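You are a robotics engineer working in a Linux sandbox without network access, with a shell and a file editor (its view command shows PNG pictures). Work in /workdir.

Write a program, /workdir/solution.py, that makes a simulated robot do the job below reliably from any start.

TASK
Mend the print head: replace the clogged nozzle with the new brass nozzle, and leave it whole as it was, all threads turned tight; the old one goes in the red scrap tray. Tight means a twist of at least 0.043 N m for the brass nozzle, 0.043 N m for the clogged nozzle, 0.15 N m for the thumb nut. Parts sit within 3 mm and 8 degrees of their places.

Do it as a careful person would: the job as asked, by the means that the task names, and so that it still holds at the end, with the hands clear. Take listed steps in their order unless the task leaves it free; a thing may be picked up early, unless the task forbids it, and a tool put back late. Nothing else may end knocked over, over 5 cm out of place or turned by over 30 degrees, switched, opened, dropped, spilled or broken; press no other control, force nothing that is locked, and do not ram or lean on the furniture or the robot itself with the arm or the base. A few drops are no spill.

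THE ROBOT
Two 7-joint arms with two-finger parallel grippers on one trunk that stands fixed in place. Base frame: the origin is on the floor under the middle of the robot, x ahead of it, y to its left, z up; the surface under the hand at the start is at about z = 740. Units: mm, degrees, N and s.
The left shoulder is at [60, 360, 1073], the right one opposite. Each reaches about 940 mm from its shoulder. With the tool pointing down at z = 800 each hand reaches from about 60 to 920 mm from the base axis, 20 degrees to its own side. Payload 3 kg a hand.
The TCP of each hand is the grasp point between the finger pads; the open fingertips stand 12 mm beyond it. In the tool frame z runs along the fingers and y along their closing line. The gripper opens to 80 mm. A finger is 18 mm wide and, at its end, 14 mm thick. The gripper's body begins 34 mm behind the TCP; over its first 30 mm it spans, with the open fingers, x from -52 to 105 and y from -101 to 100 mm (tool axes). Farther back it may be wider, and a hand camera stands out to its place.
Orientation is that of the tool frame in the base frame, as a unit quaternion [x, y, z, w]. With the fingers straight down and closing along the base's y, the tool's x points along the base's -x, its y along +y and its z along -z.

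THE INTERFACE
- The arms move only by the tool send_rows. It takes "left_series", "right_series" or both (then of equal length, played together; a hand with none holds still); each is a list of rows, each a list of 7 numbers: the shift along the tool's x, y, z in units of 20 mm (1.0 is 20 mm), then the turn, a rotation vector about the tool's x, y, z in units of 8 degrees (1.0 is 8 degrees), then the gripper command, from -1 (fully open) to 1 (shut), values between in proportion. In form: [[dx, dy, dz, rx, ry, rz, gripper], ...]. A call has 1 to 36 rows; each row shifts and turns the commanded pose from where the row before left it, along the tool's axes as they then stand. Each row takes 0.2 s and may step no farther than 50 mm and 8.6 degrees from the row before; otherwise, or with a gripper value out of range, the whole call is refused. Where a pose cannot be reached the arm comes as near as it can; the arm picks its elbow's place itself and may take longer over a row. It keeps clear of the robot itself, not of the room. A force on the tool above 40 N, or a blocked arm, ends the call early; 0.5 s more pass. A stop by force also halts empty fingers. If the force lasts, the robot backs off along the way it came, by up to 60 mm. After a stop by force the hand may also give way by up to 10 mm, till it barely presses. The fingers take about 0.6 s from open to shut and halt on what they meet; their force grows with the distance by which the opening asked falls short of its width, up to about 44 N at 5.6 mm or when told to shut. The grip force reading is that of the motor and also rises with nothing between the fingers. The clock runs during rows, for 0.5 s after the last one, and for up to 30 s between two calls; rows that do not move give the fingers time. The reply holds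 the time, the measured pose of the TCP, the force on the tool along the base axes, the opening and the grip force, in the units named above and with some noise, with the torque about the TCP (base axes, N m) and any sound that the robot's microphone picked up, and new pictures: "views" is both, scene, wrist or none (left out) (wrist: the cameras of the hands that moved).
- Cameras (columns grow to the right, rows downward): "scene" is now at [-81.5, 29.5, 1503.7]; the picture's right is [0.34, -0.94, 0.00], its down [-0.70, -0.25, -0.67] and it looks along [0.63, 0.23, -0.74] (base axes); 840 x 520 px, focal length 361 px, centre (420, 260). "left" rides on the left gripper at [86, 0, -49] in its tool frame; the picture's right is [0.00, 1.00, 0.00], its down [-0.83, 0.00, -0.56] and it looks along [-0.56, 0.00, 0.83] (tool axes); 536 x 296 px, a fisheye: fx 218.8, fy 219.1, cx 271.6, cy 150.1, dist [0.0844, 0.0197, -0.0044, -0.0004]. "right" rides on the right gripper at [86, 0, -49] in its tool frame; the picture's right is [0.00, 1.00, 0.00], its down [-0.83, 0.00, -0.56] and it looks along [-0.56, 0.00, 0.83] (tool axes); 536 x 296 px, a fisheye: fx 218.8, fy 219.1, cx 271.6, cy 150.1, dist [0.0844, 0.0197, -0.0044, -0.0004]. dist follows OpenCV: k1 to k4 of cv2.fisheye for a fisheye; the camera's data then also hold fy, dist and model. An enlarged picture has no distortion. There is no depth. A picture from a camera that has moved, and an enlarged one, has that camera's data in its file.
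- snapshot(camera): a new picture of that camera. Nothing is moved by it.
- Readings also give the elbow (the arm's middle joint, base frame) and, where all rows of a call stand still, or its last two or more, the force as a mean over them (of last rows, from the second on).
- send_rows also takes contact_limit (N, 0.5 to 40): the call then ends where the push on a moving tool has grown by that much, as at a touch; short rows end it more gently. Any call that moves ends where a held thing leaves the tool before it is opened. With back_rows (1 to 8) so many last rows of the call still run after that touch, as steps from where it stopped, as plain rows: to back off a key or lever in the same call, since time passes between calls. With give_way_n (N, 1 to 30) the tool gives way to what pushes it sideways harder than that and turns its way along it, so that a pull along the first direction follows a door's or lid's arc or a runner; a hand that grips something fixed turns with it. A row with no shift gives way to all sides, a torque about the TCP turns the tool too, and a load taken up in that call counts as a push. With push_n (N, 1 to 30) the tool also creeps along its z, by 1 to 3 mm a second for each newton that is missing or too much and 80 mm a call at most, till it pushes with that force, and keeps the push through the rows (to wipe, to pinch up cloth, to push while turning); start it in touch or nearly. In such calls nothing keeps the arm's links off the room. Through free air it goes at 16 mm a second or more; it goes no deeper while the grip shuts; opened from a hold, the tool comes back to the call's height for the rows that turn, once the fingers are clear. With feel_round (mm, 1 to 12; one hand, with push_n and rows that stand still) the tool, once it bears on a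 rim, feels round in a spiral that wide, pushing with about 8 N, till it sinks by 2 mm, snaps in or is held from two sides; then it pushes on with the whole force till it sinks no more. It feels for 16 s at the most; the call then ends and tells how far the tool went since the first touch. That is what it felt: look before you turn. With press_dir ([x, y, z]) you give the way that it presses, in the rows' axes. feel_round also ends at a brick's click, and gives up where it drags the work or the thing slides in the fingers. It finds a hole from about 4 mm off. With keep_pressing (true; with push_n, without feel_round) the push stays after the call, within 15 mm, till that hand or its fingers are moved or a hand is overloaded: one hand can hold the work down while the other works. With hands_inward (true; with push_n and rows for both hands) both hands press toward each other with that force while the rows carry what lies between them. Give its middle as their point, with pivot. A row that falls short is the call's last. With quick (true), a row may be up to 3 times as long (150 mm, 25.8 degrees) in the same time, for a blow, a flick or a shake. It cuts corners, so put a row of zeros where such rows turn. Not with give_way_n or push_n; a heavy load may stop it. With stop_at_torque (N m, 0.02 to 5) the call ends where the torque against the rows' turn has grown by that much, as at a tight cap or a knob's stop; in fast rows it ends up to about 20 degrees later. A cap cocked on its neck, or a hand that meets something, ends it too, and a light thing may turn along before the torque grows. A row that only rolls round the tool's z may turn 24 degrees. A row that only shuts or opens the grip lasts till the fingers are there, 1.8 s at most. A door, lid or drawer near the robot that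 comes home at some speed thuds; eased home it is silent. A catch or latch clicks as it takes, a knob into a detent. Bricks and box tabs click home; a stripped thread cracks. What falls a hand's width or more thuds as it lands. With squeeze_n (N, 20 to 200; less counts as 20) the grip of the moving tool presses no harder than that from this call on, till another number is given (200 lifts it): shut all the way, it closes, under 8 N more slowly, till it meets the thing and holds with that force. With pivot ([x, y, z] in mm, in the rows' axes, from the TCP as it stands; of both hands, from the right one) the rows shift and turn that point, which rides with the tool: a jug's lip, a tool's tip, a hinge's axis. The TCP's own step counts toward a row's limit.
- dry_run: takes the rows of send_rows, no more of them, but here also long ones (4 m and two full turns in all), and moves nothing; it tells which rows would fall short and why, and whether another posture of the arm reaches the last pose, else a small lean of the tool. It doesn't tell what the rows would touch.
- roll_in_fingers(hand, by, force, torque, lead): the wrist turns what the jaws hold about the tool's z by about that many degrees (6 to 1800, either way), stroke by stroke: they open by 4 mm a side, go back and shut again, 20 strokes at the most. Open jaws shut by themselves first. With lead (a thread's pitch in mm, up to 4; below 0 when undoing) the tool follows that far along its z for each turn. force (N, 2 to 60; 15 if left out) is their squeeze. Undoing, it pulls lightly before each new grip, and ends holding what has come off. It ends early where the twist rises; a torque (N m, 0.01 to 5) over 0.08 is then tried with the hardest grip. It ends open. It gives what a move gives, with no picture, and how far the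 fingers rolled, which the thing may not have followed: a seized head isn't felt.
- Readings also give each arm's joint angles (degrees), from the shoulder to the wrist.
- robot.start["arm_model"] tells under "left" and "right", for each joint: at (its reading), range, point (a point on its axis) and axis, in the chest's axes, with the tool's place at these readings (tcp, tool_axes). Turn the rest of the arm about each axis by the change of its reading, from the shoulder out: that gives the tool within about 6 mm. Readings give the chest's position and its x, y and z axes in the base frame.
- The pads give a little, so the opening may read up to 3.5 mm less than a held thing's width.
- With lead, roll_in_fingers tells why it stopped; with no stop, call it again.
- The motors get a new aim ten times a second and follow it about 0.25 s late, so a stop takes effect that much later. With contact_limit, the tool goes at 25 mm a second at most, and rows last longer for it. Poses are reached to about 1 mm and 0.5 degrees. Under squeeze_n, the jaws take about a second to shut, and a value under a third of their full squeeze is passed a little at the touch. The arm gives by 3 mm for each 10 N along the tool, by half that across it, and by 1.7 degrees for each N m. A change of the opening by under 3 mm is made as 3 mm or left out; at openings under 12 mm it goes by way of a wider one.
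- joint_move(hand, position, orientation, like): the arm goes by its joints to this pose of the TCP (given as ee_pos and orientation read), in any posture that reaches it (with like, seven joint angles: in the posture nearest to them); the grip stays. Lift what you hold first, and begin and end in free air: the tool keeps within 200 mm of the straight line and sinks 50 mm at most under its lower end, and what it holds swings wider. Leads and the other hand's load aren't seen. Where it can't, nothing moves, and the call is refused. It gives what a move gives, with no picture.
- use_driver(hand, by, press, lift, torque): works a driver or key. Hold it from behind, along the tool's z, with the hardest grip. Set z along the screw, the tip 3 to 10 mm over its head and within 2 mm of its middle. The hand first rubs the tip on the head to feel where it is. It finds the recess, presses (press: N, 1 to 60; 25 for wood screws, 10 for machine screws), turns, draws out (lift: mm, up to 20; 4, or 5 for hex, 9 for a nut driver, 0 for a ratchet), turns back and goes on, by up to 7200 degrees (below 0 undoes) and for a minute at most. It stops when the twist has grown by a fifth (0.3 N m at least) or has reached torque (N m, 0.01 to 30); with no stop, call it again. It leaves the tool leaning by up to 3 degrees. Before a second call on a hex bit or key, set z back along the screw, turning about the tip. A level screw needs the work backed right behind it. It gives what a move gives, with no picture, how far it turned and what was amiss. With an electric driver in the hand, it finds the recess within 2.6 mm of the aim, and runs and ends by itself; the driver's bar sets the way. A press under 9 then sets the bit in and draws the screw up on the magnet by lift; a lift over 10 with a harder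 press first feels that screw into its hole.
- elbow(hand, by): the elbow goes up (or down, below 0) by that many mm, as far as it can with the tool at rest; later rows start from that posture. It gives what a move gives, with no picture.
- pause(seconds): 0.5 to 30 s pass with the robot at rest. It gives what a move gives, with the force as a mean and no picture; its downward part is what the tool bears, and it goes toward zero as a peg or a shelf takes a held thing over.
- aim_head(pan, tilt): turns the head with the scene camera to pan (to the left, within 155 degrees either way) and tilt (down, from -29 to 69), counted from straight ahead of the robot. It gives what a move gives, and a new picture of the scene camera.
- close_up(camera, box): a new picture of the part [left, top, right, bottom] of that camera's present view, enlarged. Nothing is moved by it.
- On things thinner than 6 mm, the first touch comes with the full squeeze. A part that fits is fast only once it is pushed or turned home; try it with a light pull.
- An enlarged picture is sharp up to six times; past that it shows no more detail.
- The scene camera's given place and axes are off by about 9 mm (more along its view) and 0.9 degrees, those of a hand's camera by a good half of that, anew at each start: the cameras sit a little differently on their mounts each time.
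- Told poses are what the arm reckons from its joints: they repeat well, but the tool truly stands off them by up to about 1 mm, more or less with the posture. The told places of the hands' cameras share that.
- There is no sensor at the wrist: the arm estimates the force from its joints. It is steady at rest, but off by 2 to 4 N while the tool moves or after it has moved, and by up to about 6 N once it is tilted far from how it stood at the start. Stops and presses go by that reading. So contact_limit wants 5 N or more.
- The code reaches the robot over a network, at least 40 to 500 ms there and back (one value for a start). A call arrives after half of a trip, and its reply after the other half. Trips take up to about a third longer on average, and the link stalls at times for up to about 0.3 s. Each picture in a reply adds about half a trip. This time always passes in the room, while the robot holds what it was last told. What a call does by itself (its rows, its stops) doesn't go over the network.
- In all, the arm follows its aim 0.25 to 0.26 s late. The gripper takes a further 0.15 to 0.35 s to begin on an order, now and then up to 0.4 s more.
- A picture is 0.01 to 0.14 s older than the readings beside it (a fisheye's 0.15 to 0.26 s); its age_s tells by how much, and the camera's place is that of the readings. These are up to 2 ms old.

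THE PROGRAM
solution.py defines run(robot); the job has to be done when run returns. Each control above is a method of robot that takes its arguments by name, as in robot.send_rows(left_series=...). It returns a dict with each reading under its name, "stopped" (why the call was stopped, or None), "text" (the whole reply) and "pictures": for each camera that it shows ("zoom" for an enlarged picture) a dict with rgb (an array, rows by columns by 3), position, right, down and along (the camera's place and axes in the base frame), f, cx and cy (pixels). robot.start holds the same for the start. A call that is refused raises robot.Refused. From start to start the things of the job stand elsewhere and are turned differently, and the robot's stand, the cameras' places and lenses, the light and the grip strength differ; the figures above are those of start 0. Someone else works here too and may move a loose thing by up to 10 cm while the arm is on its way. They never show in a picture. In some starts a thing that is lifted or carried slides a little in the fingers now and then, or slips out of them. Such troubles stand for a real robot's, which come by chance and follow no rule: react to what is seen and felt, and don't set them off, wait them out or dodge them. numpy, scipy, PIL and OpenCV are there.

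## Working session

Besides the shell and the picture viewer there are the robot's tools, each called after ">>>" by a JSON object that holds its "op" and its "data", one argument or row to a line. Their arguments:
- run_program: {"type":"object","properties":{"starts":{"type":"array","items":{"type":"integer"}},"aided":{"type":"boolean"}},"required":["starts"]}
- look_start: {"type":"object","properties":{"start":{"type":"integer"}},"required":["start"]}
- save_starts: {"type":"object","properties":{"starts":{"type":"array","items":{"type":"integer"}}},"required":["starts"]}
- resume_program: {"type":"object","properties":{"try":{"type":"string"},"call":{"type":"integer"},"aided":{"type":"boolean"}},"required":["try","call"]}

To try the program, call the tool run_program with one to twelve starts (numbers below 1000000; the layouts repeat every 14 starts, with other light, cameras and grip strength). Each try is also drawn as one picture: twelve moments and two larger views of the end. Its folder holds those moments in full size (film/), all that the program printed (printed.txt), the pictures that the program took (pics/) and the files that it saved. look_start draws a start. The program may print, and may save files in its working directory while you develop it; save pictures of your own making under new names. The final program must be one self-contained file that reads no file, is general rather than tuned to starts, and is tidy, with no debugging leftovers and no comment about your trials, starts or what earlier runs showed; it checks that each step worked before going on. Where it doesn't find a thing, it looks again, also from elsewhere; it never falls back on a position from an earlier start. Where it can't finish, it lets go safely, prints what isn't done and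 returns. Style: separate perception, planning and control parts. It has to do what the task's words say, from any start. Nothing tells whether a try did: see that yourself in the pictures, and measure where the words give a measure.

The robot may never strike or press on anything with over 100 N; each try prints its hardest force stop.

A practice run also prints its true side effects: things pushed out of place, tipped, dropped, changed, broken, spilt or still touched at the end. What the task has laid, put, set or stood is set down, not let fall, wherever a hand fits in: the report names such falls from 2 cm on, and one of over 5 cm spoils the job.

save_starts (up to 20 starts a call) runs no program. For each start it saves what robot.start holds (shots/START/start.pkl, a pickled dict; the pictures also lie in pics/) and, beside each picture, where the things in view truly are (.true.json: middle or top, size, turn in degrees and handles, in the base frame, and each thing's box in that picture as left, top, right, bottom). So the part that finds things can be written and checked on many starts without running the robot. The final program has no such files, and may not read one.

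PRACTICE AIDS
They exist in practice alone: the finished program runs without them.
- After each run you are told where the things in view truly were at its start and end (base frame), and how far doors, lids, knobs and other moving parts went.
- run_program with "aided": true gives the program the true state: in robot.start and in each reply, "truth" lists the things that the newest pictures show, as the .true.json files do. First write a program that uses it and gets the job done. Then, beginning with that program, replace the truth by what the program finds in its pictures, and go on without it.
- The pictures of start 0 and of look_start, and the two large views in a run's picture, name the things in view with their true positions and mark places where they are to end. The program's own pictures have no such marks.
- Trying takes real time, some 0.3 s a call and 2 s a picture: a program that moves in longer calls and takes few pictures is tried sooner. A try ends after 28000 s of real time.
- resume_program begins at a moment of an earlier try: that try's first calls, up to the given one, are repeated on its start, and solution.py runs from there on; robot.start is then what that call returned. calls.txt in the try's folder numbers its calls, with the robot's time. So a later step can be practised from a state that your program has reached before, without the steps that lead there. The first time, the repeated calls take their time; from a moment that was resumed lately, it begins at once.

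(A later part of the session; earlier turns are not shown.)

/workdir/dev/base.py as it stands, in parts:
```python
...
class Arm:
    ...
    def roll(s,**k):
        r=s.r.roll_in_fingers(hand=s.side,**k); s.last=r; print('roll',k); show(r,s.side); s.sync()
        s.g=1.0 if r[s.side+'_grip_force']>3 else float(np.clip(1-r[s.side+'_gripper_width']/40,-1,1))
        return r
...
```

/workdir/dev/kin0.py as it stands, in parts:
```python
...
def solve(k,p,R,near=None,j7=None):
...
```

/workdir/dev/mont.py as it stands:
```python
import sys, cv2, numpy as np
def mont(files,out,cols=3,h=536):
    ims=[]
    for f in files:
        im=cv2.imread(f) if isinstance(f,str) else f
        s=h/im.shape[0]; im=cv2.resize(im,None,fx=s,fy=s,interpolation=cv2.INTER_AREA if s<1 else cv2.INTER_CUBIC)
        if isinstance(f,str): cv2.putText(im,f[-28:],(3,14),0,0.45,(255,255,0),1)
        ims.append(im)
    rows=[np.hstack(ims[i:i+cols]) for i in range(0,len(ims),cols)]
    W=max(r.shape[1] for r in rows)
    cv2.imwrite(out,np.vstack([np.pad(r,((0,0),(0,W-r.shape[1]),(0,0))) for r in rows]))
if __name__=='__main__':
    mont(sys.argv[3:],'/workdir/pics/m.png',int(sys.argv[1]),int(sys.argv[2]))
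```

View /workdir/pics/m1.png

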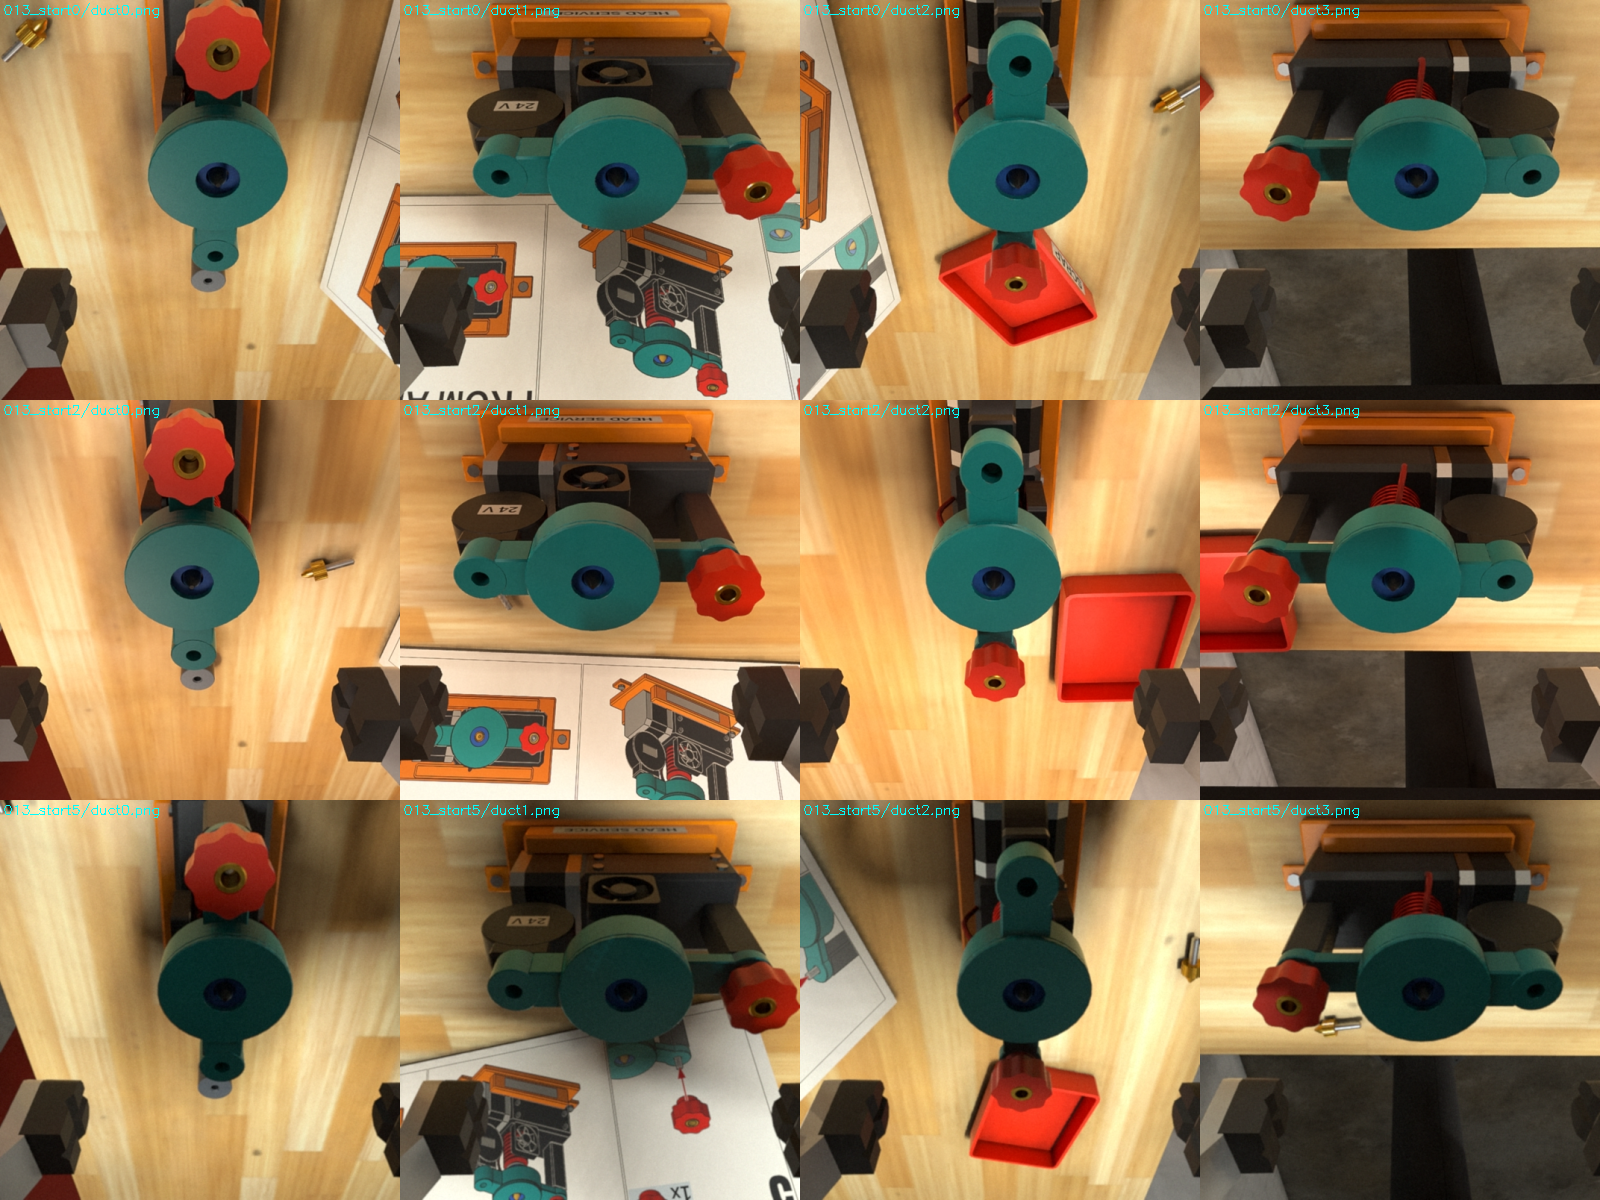

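View /workdir/pics/m2.png

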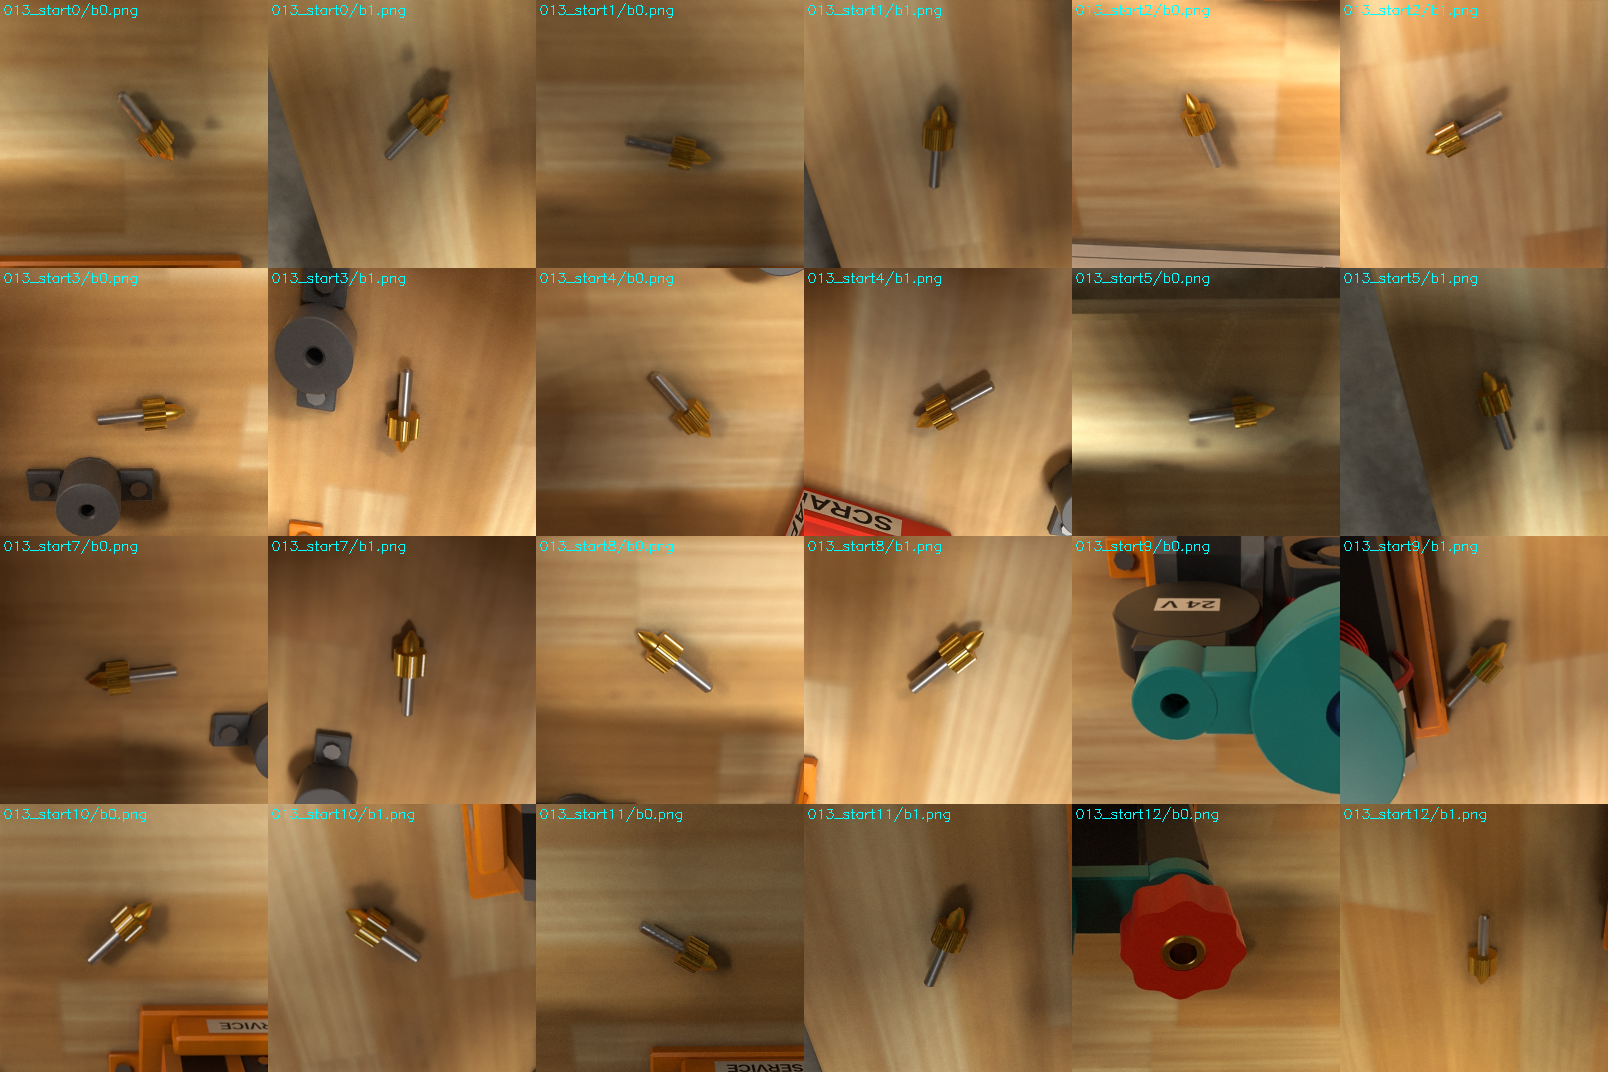

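View /workdir/pics/m3.png

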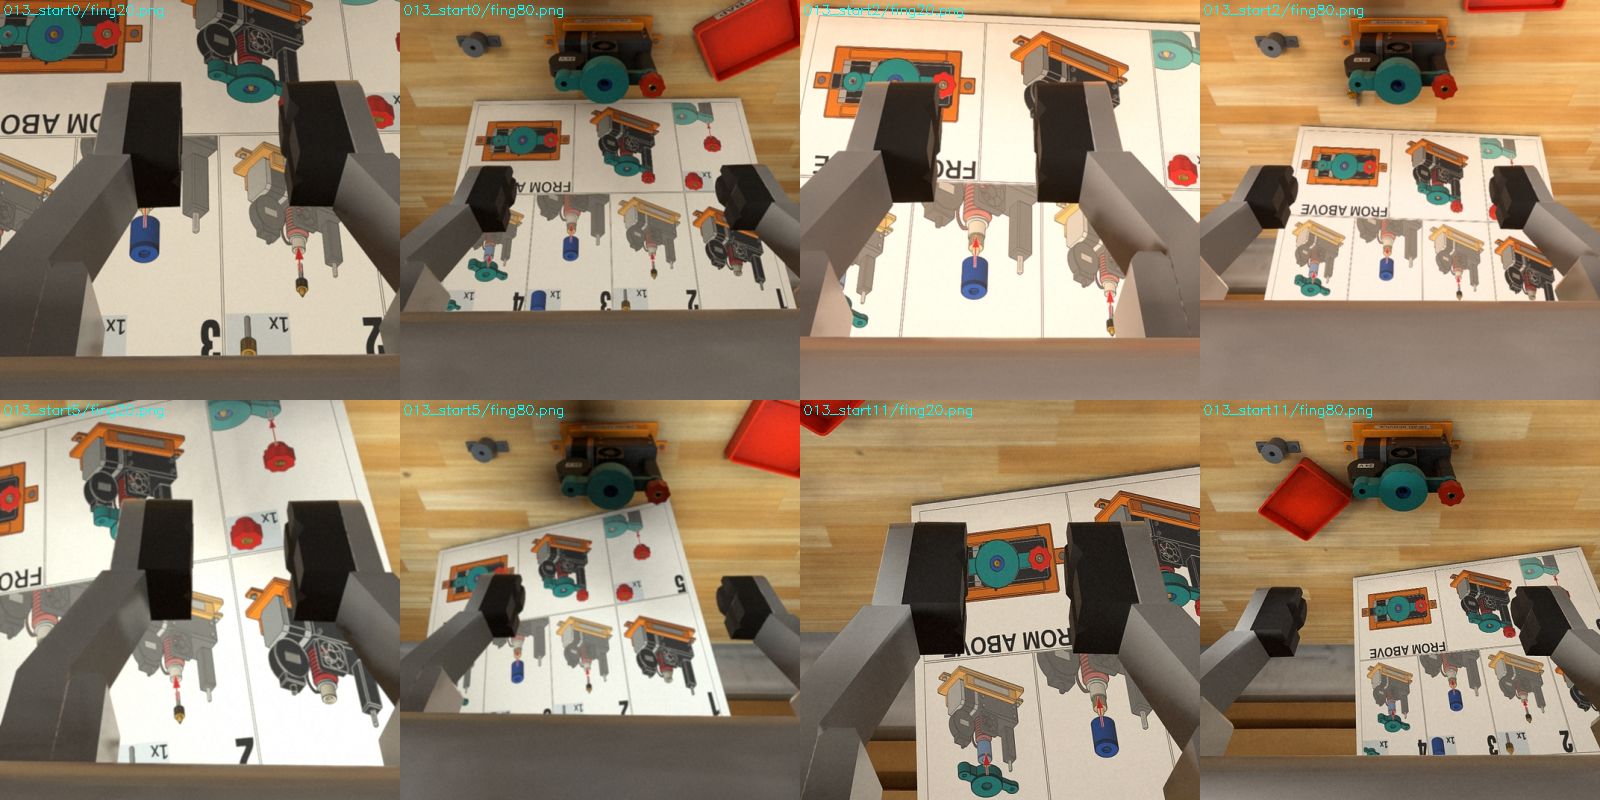

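```bash
cd /workdir/runs; ls 004_start6/*.png 005_start6/*.png 006_start6/*.png 007_start6/*.png 010_start6/*.png 011_start6/*.png 012_start6/*.png | tr '\n' ' '; python3 - <<'E'
import cv2,sys
sys.path.insert(0,'/workdir/dev')
from mont import mont
ims=[]
for f,box in (('013_start2/fing20.png',(50,80,480,330)),('013_start2/duct0.png',(380,320,536,500)),('013_start0/duct2.png',(0,330,160,510))):
    im=cv2.imread(f)[box[1]:box[3],box[0]:box[2]]
    ims.append(((im/255.)**0.5*255).astype('uint8'))
mont(ims,'/workdir/pics/m1.png',3,460)
E
python3 ../dev/mont.py 4 400 010_start6/{bore,tray0,pick0,pick1,pick2,pick3,ins0,ins1,ins2,ins3}.png 005_start6/{nut_off,duct_grip}.png
```

```text
004_start6/film.png 004_start6/nut0.png 004_start6/nut1.png 004_start6/side2.png 004_start6/side5.png 004_start6/side5b.png 005_start6/duct_grip.png 005_start6/duct_up.png 005_start6/film.png 005_start6/nut_down.png 005_start6/nut_off.png 005_start6/nut_up.png 005_start6/stud.png 006_start6/film.png 006_start6/noz0.png 006_start6/noz1.png 006_start6/noz2.png 006_start6/noz3.png 006_start6/side_noz.png 006_start6/side_sock.png 006_start6/sock0.png 006_start6/sock90.png 006_start6/sock_grip.png 006_start6/sock_table.png 006_start6/sock_up.png 007_start6/film.png 007_start6/noz1.png 007_start6/noz2.png 007_start6/noz3.png 010_start6/bore.png 010_start6/film.png 010_start6/ins0.png 010_start6/ins1.png 010_start6/ins2.png 010_start6/ins3.png 010_start6/pick0.png 010_start6/pick1.png 010_start6/pick2.png 010_start6/pick3.png 010_start6/tray0.png 010_start6/tray1.png 011_start6/a1.png 011_start6/a2.png 011_start6/a3.png 011_start6/a4.png 011_start6/a5.png 011_start6/a6.png 011_start6/a7.png 011_start6/a8.png 011_start6/a9.png 011_start6/film.png 012_start6/a5.png 012_start6/a6.png 012_start6/a7.png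 012_start6/a8.png 012_start6/a9.png 012_start6/film.png 
```

View /workdir/pics/m1.png

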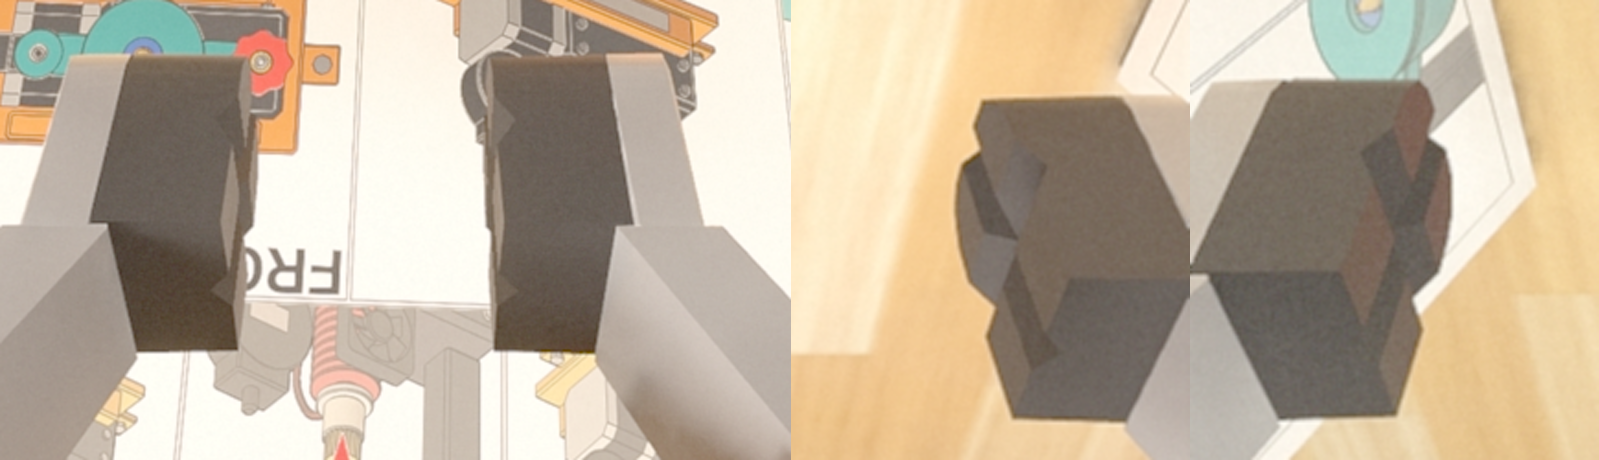

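View /workdir/pics/m.png

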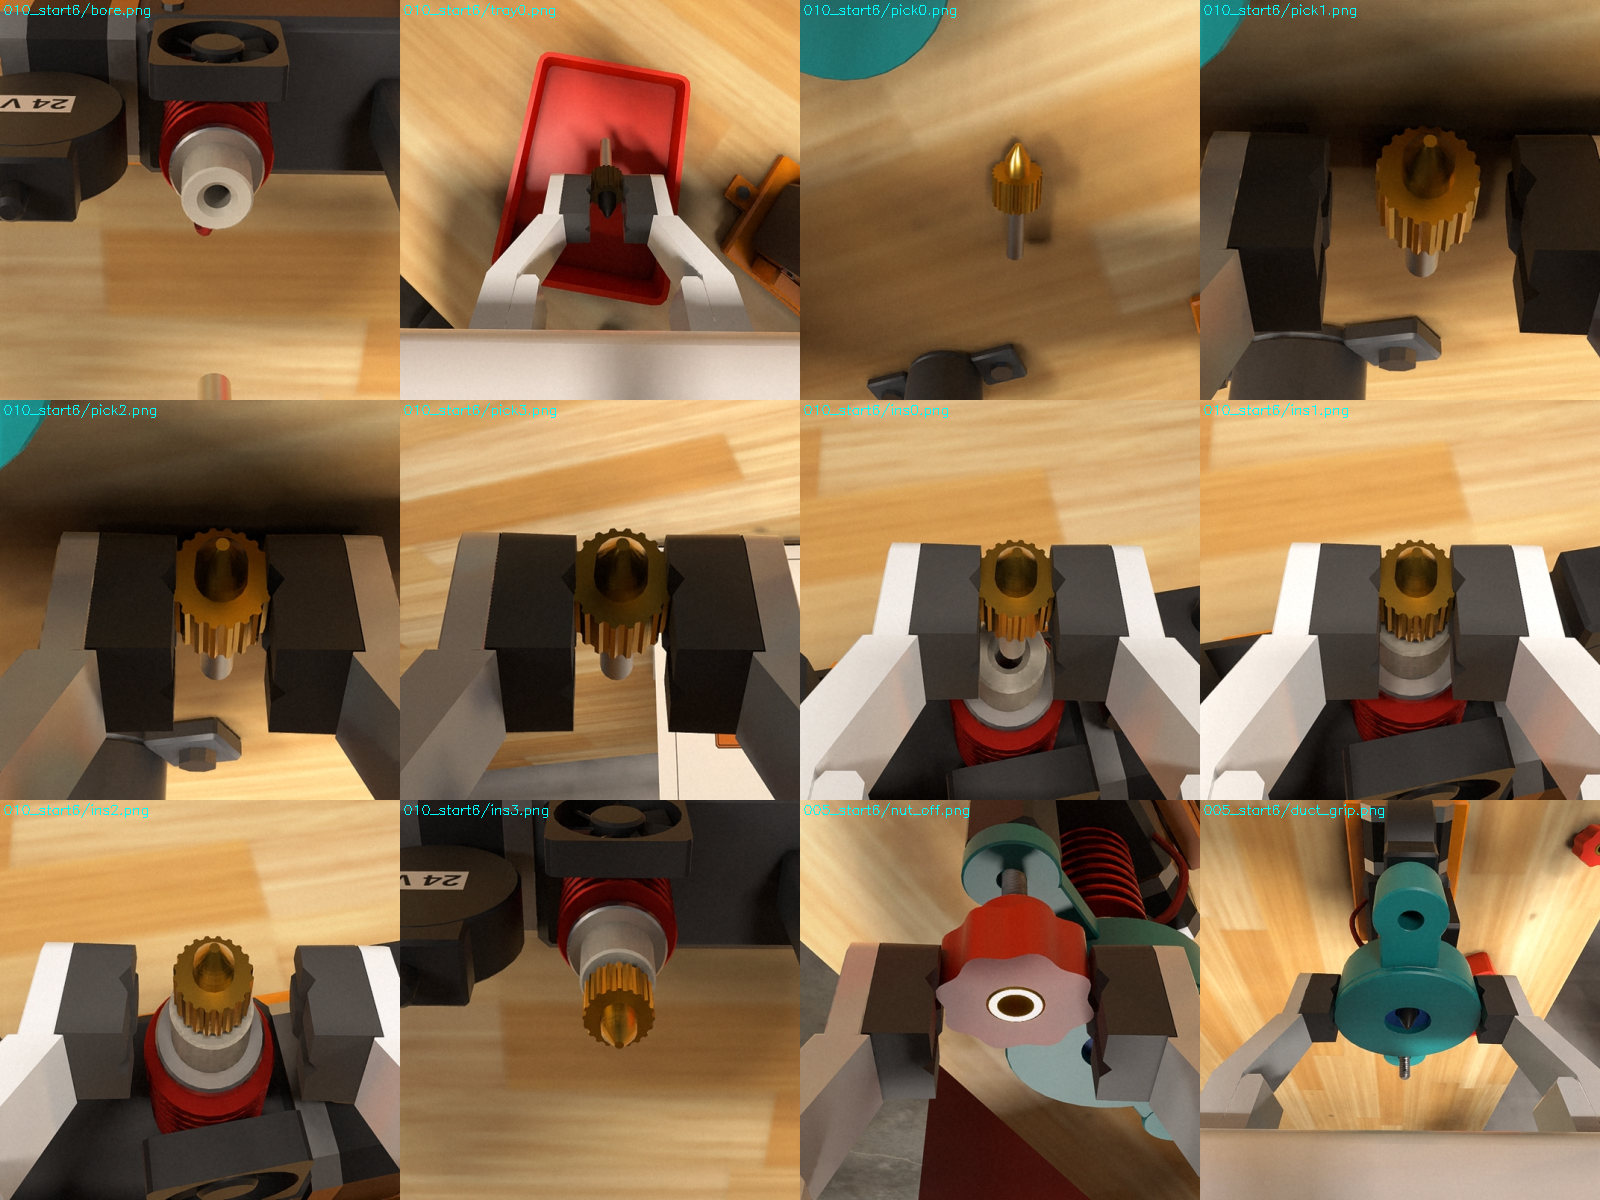

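```bash
cd /workdir/runs; python3 ../dev/mont.py 3 520 004_start6/{side5,side5b}.png 006_start6/{side_sock,sock_table,sock_up}.png 005_start6/{nut_down,duct_up,stud}.png 007_start6/noz1.png; python3 -c "
import pickle
d=pickle.load(open('013_start2/data.pkl','rb'))
for k,v in d['truth'].items(): print(v)
print({k:v for k,v in d['duct0'].items() if k!='rgb'})
"
```

```text
{'name': 'fan duct', 'centre': [680.0, 103.0, 846.0], 'size': [110.0, 50.0, 16.0], 'yaw': -90.0, 'tilt': 0, 'foot_top_z': [838.0, 855.0]}
{'name': 'brass nozzle', 'centre': [772.0, 28.0, 746.0], 'size': [13.0, 13.0, 37.0], 'yaw': 20.0, 'tilt': 90, 'foot_top_z': [740.0, 753.0]}
{'name': 'thumb nut', 'centre': [680.0, 148.0, 852.0], 'size': [26.0, 26.0, 17.0], 'yaw': -90.0, 'tilt': 0, 'foot_top_z': [844.0, 861.0]}
{'name': 'red scrap tray', 'centre': [587.0, 240.0, 751.0], 'size': [120.0, 90.0, 22.0], 'yaw': -88.0, 'tilt': 0, 'foot_top_z': [740.0, 762.0]}
{'position': array([680.4, 186.5, 957.5]), 'right': array([ 1.    , -0.0027, -0.0026]), 'down': array([-8.000e-04, -8.250e-01,  5.651e-01]), 'along': array([-0.0037, -0.5651, -0.825 ]), 'f': 519.9, 'cx': 267.0, 'cy': 212.6, 'age_s': 0.247, 'tool': (array([679.9, 100.3, 909.6]), array([ 0.70810445,  0.70610416, -0.0020003 ,  0.00100015]))}
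```

View /workdir/pics/m.png

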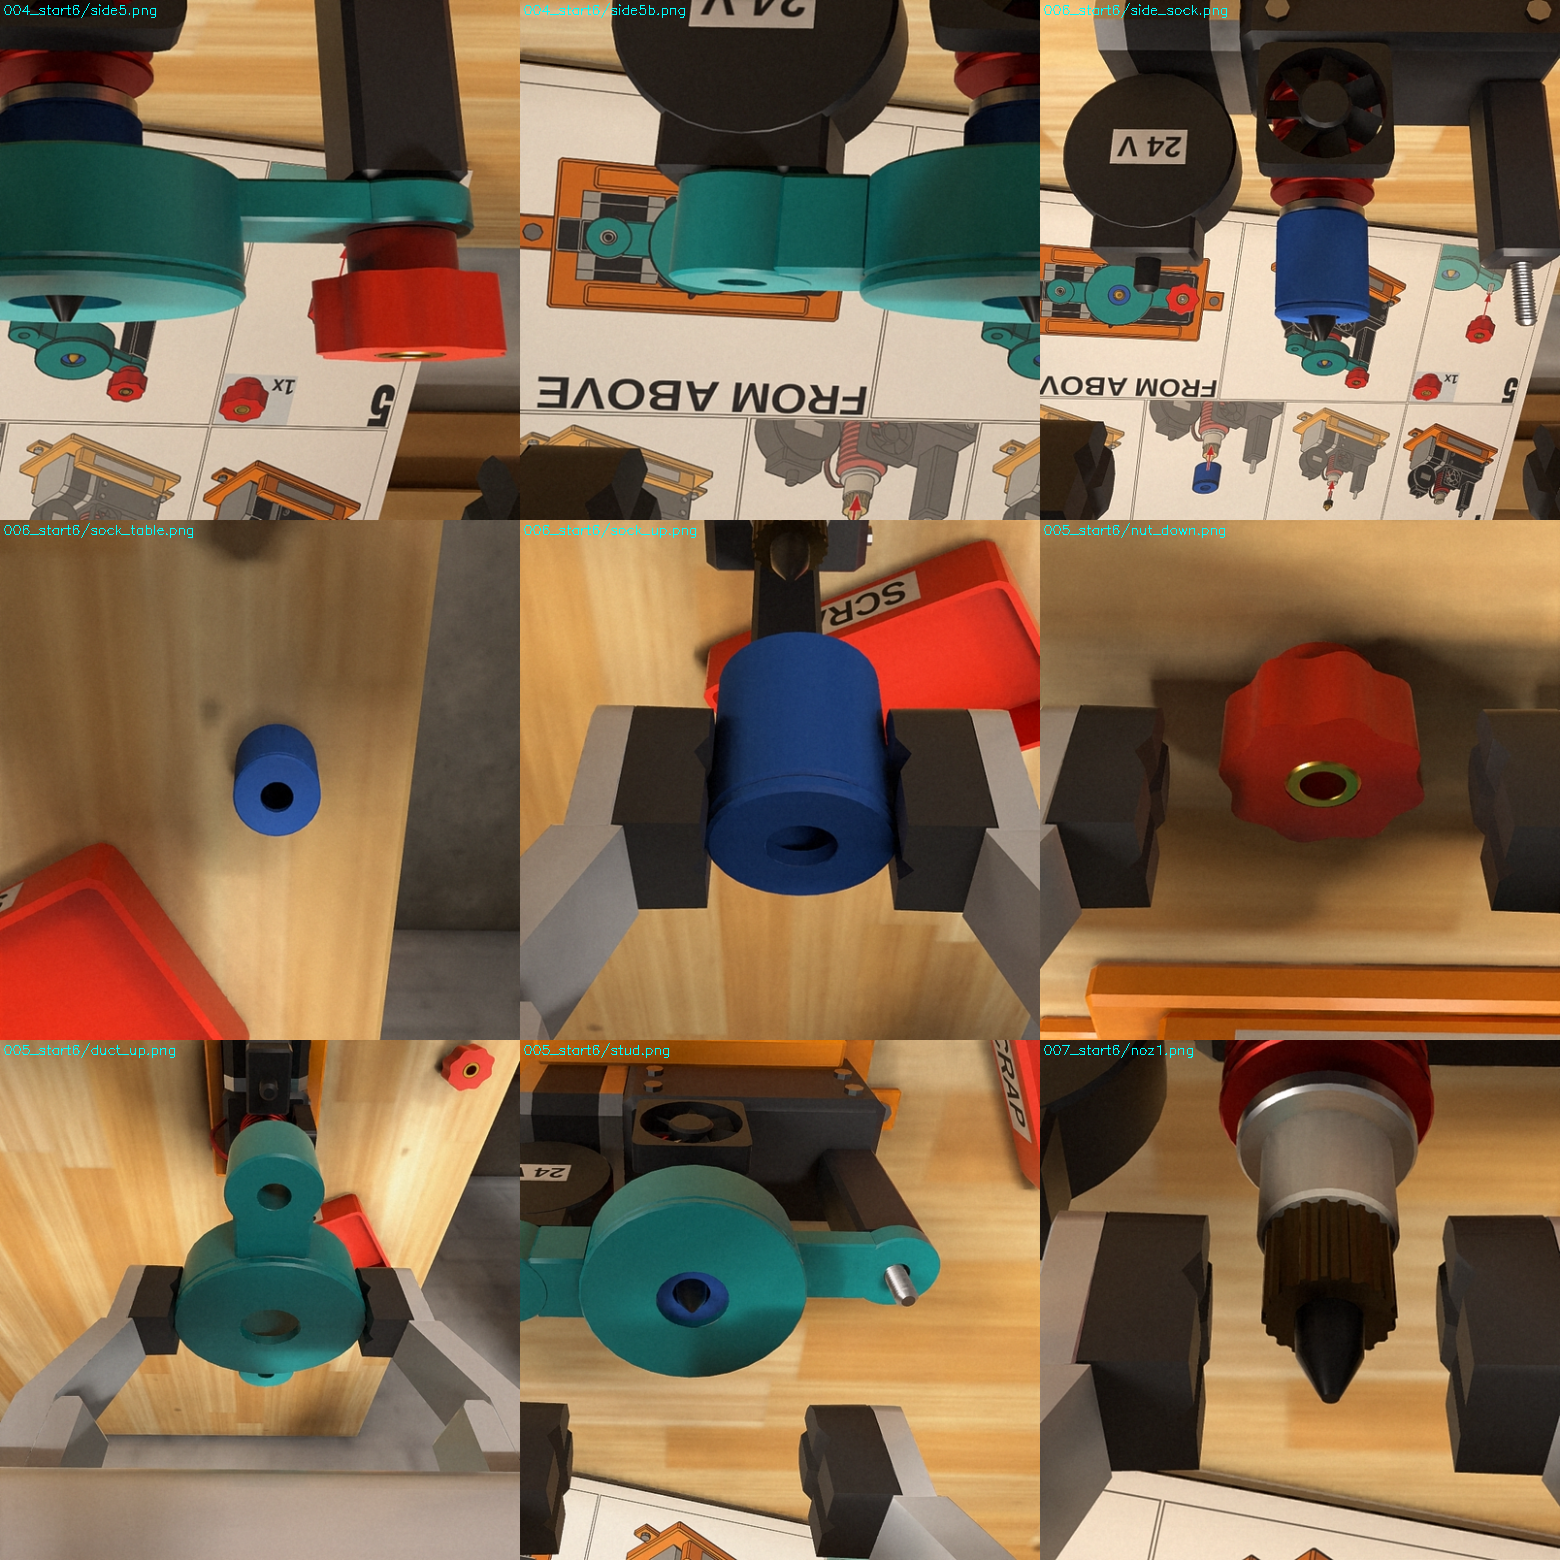

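```bash
mkdir -p /workdir/src; cd /workdir/src; cat > a_head.py <<'E'
"""Replace the clogged nozzle of the print head and put the head together again.

Lengths are in mm and angles in degrees. A pose is a 4 x 4 matrix, in the base frame unless said otherwise.
The file has five parts: geometry, perception, planning, control, and the job itself.
"""
import itertools
from dataclasses import dataclass, field

import cv2
import numpy as np
from scipy.spatial.transform import Rotation

# ======================================================================================================================
# GEOMETRY: poses, and the shapes of the things
# ======================================================================================================================

UP = np.array([0.0, 0.0, 1.0])
inv = np.linalg.inv


def shift(x=0.0, y=0.0, z=0.0):
    pose = np.eye(4)
    pose[:3, 3] = x, y, z
    return pose


def turn(x=0.0, y=0.0, z=0.0):
    """The pose of a rotation vector."""
    pose = np.eye(4)
    pose[:3, :3] = cv2.Rodrigues(np.radians([float(x), float(y), float(z)]))[0]
    return pose


def turn_of(pose):
    return Rotation.from_matrix(pose[:3, :3]).as_rotvec(degrees=True)


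def nudge(step):
    """The pose of three shifts and three turns."""
    return shift(*step[:3]) @ turn(*step[3:6])


def moved(pose, points):
    return np.asarray(points, float) @ pose[:3, :3].T + pose[:3, 3]


def at(pose):
    return pose[:3, 3].copy()


def put_at(pose, position):
    return shift(*(position - at(pose))) @ pose


def length(vector):
    return float(np.linalg.norm(vector))


def azimuth(vector):
    return float(np.degrees(np.arctan2(vector[1], vector[0])))


def heading(angle):
    return np.array([np.cos(np.radians(angle)), np.sin(np.radians(angle)), 0.0])


def angle_between(a, b):
    return float(np.degrees(np.arccos(np.clip(a @ b / length(a) / length(b), -1, 1))))


def disc(radius, z, x=0.0, y=0.0, corners=40):
    angles = np.linspace(0, 2 * np.pi, corners, endpoint=False)
    return np.c_[x + radius * np.cos(angles), y + radius * np.sin(angles), np.full(corners, float(z))]


def drum(radius, bottom, top, x=0.0, y=0.0):
    return np.vstack([disc(radius, bottom, x, y), disc(radius, top, x, y)])


def box(xs, ys, zs):
    return np.array(list(itertools.product(xs, ys, zs)), float)


@dataclass
class Patch:
    """A region of one colour: a union of convex pieces, each given by its corners."""
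    cue: tuple          # weights of log red, green and blue; their sum is higher inside the region than around it
    pieces: list
    facing: int = 0     # +1 or -1 for a flat mark that shows only from above or from below


TEAL, RED, BLUE = (-0.7, 0.7, 0), (0.45, -0.9, 0.45), (-0.7, 0, 0.7)
BRASS, STEEL = (0, 1, -1), (-0.7, -0.3, 1)
DARK, PALE = (-0.33, -0.34, -0.33), (-0.3, 0.2, 0.9)
E
cat > b_percep.py <<'E'


# ======================================================================================================================
# PERCEPTION: shapes are fitted to the colour edges of pictures
# ======================================================================================================================

class View:
    """An undistorted picture and where it was taken from. A hand's view also knows its tool and jaws."""

    def __init__(self, picture, tool=None, opening=None, mount=np.zeros(6)):
        self.rgb = picture["rgb"]
        self.tones = cv2.GaussianBlur(np.log(self.rgb.astype(np.float32) + 14), (0, 0), 0.8)
        self.size = np.array(self.rgb.shape[1::-1])
        self.focal, self.centre = picture["f"], np.array([picture["cx"], picture["cy"]])
        self.told = np.eye(4)
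        self.told[:3] = np.array([picture[key] for key in ("right", "down", "along", "position")]).T
        self.tool, self.opening = tool, opening
        self.eye = self.eye_for(mount)

    def eye_for(self, mount):
        """The camera's pose, given its error of shift and turn along the tool's axes."""
        pivot = put_at(np.eye(4) if self.tool is None else self.tool, at(self.told))
        return pivot @ nudge(mount) @ inv(pivot) @ self.told

    def pixels(self, points):
        """The pixels of points given in the camera's frame."""
        return self.centre + self.focal * points[..., :2] / np.maximum(points[..., 2:], 1)

    def project(self, points):
        return self.pixels(moved(inv(self.eye), points))

    def on_level(self, pixel, z):
        ray = self.eye[:3, :3] @ np.r_[(pixel - self.centre) / self.focal, 1]
        return at(self.eye) + ray * (z - self.eye[2, 3]) / min(ray[2], -1e-3)

    def shows(self, pixels, margin=0):
        return np.all((pixels >= margin) & (pixels <= self.size - 1 - margin), axis=-1)

    def mask(self, pieces):
        """The pixels covered by convex pieces given in the camera's frame."""
        mask = np.zeros(self.rgb.shape[:2], np.uint8)
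        for piece in pieces:
            hull = cv2.convexHull(np.clip(self.pixels(piece), -2e4, 2e4).astype(np.float32))
            cv2.fillConvexPoly(mask, np.round(hull * 8).astype(np.int32), 1, shift=3)
        return mask

    def hidden(self, others=()):
        """The pixels covered by the camera's own hand and by other pieces, given in the base frame."""
        own = [] if self.tool is None else [moved(self.tool, piece) for piece in hand_pieces(self.opening)]
        return self.mask([moved(inv(self.eye), piece) for piece in [*own, *others]])


def sample(image, pixels):
    pixels = np.asarray(pixels, np.float32)
    grid = pixels.reshape(len(pixels), -1, 2)
    values = cv2.remap(image, grid[..., 0], grid[..., 1], cv2.INTER_LINEAR, borderMode=cv2.BORDER_REPLICATE)
    return values.reshape(pixels.shape[:-1] + image.shape[2:])


def outline(view, shape, seen, hidden, spacing=4):
    """Points on the visible outline of a shape whose pose in the camera's frame is seen; their normals and cues."""
    found = [np.zeros((0, 8))]
    for patch in shape:
        if patch.facing * (inv(seen)[2, 3] - patch.pieces[0][0, 2]) < 0.3 * abs(patch.facing) * length(at(seen)):
            continue
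        pieces = [moved(seen, piece) for piece in patch.pieces]
        inside = view.mask(pieces)
        for local, piece in zip(patch.pieces, pieces):
            pixels = view.pixels(piece)
            hull = cv2.convexHull(pixels.astype(np.float32), returnPoints=False)[:, 0]
            sides = pixels[np.roll(hull, -1)] - pixels[hull]
            spans = np.linalg.norm(sides, axis=1)
            ends = np.cumsum(spans)
            along = np.arange(0.5, ends[-1], max(spacing, ends[-1] / 400))
            side = np.searchsorted(ends, along)
            share = 1 - (ends[side] - along) / spans[side]
            points = local[hull[side]] + share[:, None] * (local[np.roll(hull, -1)[side]] - local[hull[side]])
            normals = sides[side, ::-1] * (1, -1) / spans[side, None]
            here = view.pixels(moved(seen, points))
            keep = view.shows(here, 5) & (sample(inside, here + 2 * normals) == 0)
            keep &= (sample(hidden, here + 3 * normals) == 0) & (sample(hidden, here - 3 * normals) == 0)
            found.append(np.c_[points, normals, np.tile(patch.cue, (len(points), 1))][keep])
    return np.split(np.vstack(found), [3, 5], axis=1)


def edge_offsets(view, pixels, normals, cues, reach):
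    """How far along each normal the cue falls most steeply, and how steeply."""
    steps = np.arange(-reach - 2, reach + 2.1, 0.5)
    levels = np.einsum("nmc,nc->nm", sample(view.tones, pixels[:, None] + steps[:, None] * normals[:, None]), cues)
    fall, steps = levels[:, :-4] - levels[:, 4:], steps[2:-2]
    favoured = np.sqrt(np.maximum(fall, 0)) * np.exp(-0.5 * (steps / reach) ** 2)
    favoured[:, 1:-1] *= (fall[:, 1:-1] >= fall[:, :-2]) & (fall[:, 1:-1] >= fall[:, 2:])
    best, rows = favoured[:, 1:-1].argmax(axis=1) + 1, np.arange(len(pixels))
    before, peak, after = (fall[rows, best + k] for k in (-1, 0, 1))
    fine = np.clip(0.25 * (after - before) / np.maximum(2 * peak - before - after, 1e-6), -0.25, 0.25)
    return steps[best] + fine, np.where(favoured[rows, best] > 0, peak, 0)


@dataclass
class Sight:
    """A shape in a view; seen(parameters) gives the shape's pose in the camera's frame."""
    view: View
    shape: list
    seen: object
    hidden: np.ndarray


def fit(sights, spreads, start=None, reaches=(14, 9, 5, 3, 3)):
    """The parameters, each near zero within its spread, that lay the outlines on edges; and each sight's share that do."""
    spreads = np.asarray(spreads, float)
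    free = np.flatnonzero(spreads)
    values = np.zeros(len(spreads)) if start is None else np.array(start, float)
    for reach in reaches:
        matches = []
        for sight in sights:
            points, normals, cues = outline(sight.view, sight.shape, sight.seen(values), sight.hidden)
            if len(points) < 12:
                matches.append((sight, np.zeros((0, 3)), np.zeros((0, 2)), np.zeros(0), np.zeros(0)))
                continue
            pixels = sight.view.pixels(moved(sight.seen(values), points))
            offsets, steepness = edge_offsets(sight.view, pixels, normals, cues, reach)
            trust = np.clip((steepness - 0.04) / 0.12, 0, 1)
            matches.append((sight, points, normals, np.sum(pixels * normals, axis=1) + offsets, trust))

        def misses(trial):
            return [np.sum(s.view.pixels(moved(s.seen(trial), p)) * n, axis=1) - goal for s, p, n, goal, _ in matches]

        base, trusts = np.concatenate(misses(values)), np.concatenate([match[4] for match in matches])
        slopes = np.array([np.concatenate(misses(values + 0.02 * np.eye(len(values))[k])) - base for k in free]).T / 0.02
        step = np.zeros(len(free))
        for scale in np.geomspace(reach, max(0.7, reach / 6), 6):
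            weights = trusts / (1 + ((base + slopes @ step) / scale) ** 2) ** 2 / 4
            normal = slopes.T @ (weights[:, None] * slopes) + np.diag(spreads[free] ** -2)
            step = -np.linalg.solve(normal, slopes.T @ (weights * base) + values[free] / spreads[free] ** 2)
        values[free] += step
    shares = [np.sum((np.abs(miss) < 1.6) * (match[4] > 0.25)) / max(len(miss), 12)
              for miss, match in zip(misses(values), matches)]
    return values, np.array(shares)


def slide(view, shape, seen, hidden, reach):
    """The shift in pixels, within reach, at which the shape's outline meets the most edges."""
    points, normals, cues = (part[::2] for part in outline(view, shape, seen, hidden))
    if len(points) < 6:
        return np.zeros(2)
    steps = np.arange(-reach, reach + 1, 3.0)
    shifts = np.array(list(itertools.product(steps, steps)))
    pixels = view.pixels(moved(seen, points))[:, None] + shifts
    fall = sample(view.tones, pixels - 3 * normals[:, None]) - sample(view.tones, pixels + 3 * normals[:, None])
    return shifts[np.clip(np.einsum("nmc,nc->nm", fall, cues), -0.1, 0.4).sum(axis=0).argmax()]
E
cat > /workdir/dev/lib.py <<'E'
import pickle,sys,glob,json,os
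sys.path.insert(0,'/workdir/dev')
from mont import mont
for _f in sorted(glob.glob('/workdir/src/[a-c]*.py')): exec(compile(open(_f).read(),_f,'exec'))
np.set_printoptions(precision=2,suppress=True,linewidth=180)
def mkpose(p,q):
    T=np.eye(4); T[:3,:3]=Rotation.from_quat(q).as_matrix(); T[:3,3]=p; return T
def draw(sights,values,img=None,k=1):
    out={}
    for s in sights:
        im=out.setdefault(id(s.view),cv2.resize(((s.view.rgb[...,::-1]/255.)**0.7*255).astype('uint8'),None,fx=k,fy=k,interpolation=cv2.INTER_CUBIC))
        p,n,c=outline(s.view,s.shape,s.seen(values),s.hidden)
        if len(p)==0: continue
        px=s.view.pixels(moved(s.seen(values),p)); o,st=edge_offsets(s.view,px,n,c,3)
        for q,oo,ss in zip(px,o,st):
            cv2.circle(im,tuple(np.round(((q+.5)*k-.5)*8).astype(int)),6,(0,255,0) if abs(oo)<1.6 and ss>0.07 else (255,0,255),-1,cv2.LINE_AA,3)
    return list(out.values())
STARTS=[0,1,2,3,4,5,7,8,9,10,11,12]
def data(s): return pickle.load(open(f'/workdir/runs/013_start{s}/data.pkl','rb'))
E
cat > /workdir/dev/cal1.py <<'E'
exec(open('/workdir/dev/lib.py').read())
def hand_pieces(w): return [box((-10,10),(s*w/2,s*(w/2+15)),(-34,13)) for s in (-1,1)]
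P=dict(R=25,Rt=24.5,top=16.5,hole=8,ex=-42,eR=10,eh=14,ehole=3.2,nw=8,nh=14,aw=7,ah=6,eyeR=10,nx=48,nR=12.2,n0=12,n1=22.6,ring=4.2,nhole=2.6)
def shape(P):
    return [Patch(TEAL,[np.vstack([drum(P['R'],0,P['top']-0.6),disc(P['Rt'],P['top'])]),drum(P['eR'],0,P['eh'],P['ex']),box((P['ex'],0),(-P['nw'],P['nw']),(0,P['nh'])),box((0,48),(-P['aw'],P['aw']),(0,P['ah'])),drum(P['eyeR'],0,P['ah'],48)]),
      Patch((0,-0.8,0.4),[disc(P['hole'],P['top'])],1),Patch(DARK,[disc(P['ehole'],P['eh'],P['ex'])],1)]
def nut(P): return [Patch(RED,[drum(P['nR'],P['n0'],P['n1'],P['nx'])]),Patch((-0.5,1,-0.5),[disc(P['ring'],P['n1'],P['nx'])],1),Patch(DARK,[disc(P['nhole'],P['n1'],P['nx'])],1)]
def setup(s,P):
    d=data(s); H=shift(d['H'][0],d['H'][1],838)@turn(z=d['face']+90)
    vs=[View(d[k],mkpose(*d[k]['tool']),80) for k in ('duct0','duct1','duct2','duct3') if k in d]
    return H,vs
def sights_for(H,vs,P,m):
    S=[]
    for v in vs:
        v.eye=v.eye_for(m[:6]); seen=lambda p,v=v: inv(v.eye_for(p[:6]))@H@nudge(p[6:])
        S+=[Sight(v,shape(P),seen,v.hidden([moved(H@nudge(m[6:]),drum(13.5,6,23,48))])),Sight(v,nut(P),seen,v.hidden())]
    return S
if __name__=='__main__':
    ims=[];M={}
    for s in STARTS:
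        H,vs=setup(s,P); m=np.zeros(12); sp=[4,4,4,.5,.5,.5,3,3,0,0,0,2]
        m,q=fit(sights_for(H,vs,P,m),sp,reaches=(40,30,20,12))
        S=sights_for(H,vs,P,m); m,q=fit(S,sp,m)
        print(s,len(vs),m,q); M[s]=m
        if s in (0,5): ims+=draw(S,m)
    pickle.dump(M,open('/workdir/dev/M.pkl','wb'))
    mont(ims,'/workdir/pics/m.png',4,440)
E
cd /workdir; time python3 dev/cal1.py
```

```text
0 4 [-0.19 -6.57 -5.87 -0.33 -0.69  0.15  0.13 -0.32  0.    0.    0.   -0.03] [0.81 0.34 0.85 0.45 0.72 0.24 0.85 0.52]
1 3 [ 5.78 -0.49 -3.65 -0.63 -0.09 -0.01  0.03 -0.4   0.    0.    0.   -0.55] [0.72 0.41 0.83 0.36 0.82 0.41]
2 4 [ 3.    3.05 -8.7   0.17 -0.62 -0.07  0.05  0.39  0.    0.    0.    0.08] [0.5  0.4  0.9  0.57 0.73 0.49 0.9  0.33]
3 3 [ 1.53  1.76 -0.61 -0.24 -0.4  -0.11 -0.32 -0.15  0.    0.    0.   -1.13] [0.66 0.4  0.86 0.49 0.89 0.52]
4 4 [ 0.04 -0.95 -4.2  -0.23 -0.49 -0.01 -0.31 -0.13  0.    0.    0.   -0.08] [0.69 0.3  0.93 0.66 0.77 0.39 0.86 0.6 ]
5 4 [ 7.06 -7.87 -7.85  0.34 -0.42  0.19 -0.    0.13  0.    0.    0.    0.15] [0.67 0.38 0.43 0.27 0.66 0.23 0.82 0.47]
7 3 [ 0.6  -3.35 -4.15 -0.08 -0.22  0.04  0.09 -0.14  0.    0.    0.   -0.24] [0.77 0.34 0.92 0.42 0.94 0.52]
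8 3 [ 3.35 -2.47 -3.02 -0.36 -0.42  0.04 -0.94  0.41  0.    0.    0.   -0.21] [0.77 0.37 0.88 0.41 0.92 0.48]
9 4 [ 3.67 -2.66 -4.99  0.07 -0.62  0.05  0.03  0.08  0.    0.    0.   -0.22] [0.71 0.35 0.88 0.52 0.76 0.31 0.87 0.59]
10 4 [ 1.23  4.83 -6.85 -0.39 -0.51 -0.16  0.74  0.33  0.    0.    0.   -0.41] [0.81 0.32 0.87 0.5  0.71 0.44 0.88 0.43]
11 3 [ 3.16 -3.2  -1.08  0.01 -0.07  0.08 -0.25  0.29  0.    0.    0.    0.31] [0.64 0.36 0.96 0.46 0.93 0.56]
12 4 [ 0.19 -1.38  3.29 -0.14  0.06  0.07 -0.39 -1.29  0.    0.    0.    0.32] [0.82 0.33 0.88 0.45 0.74 0.33 0.93 0.46]
real	0m3.183s
user	0m3.034s
sys	0m0.237s
```

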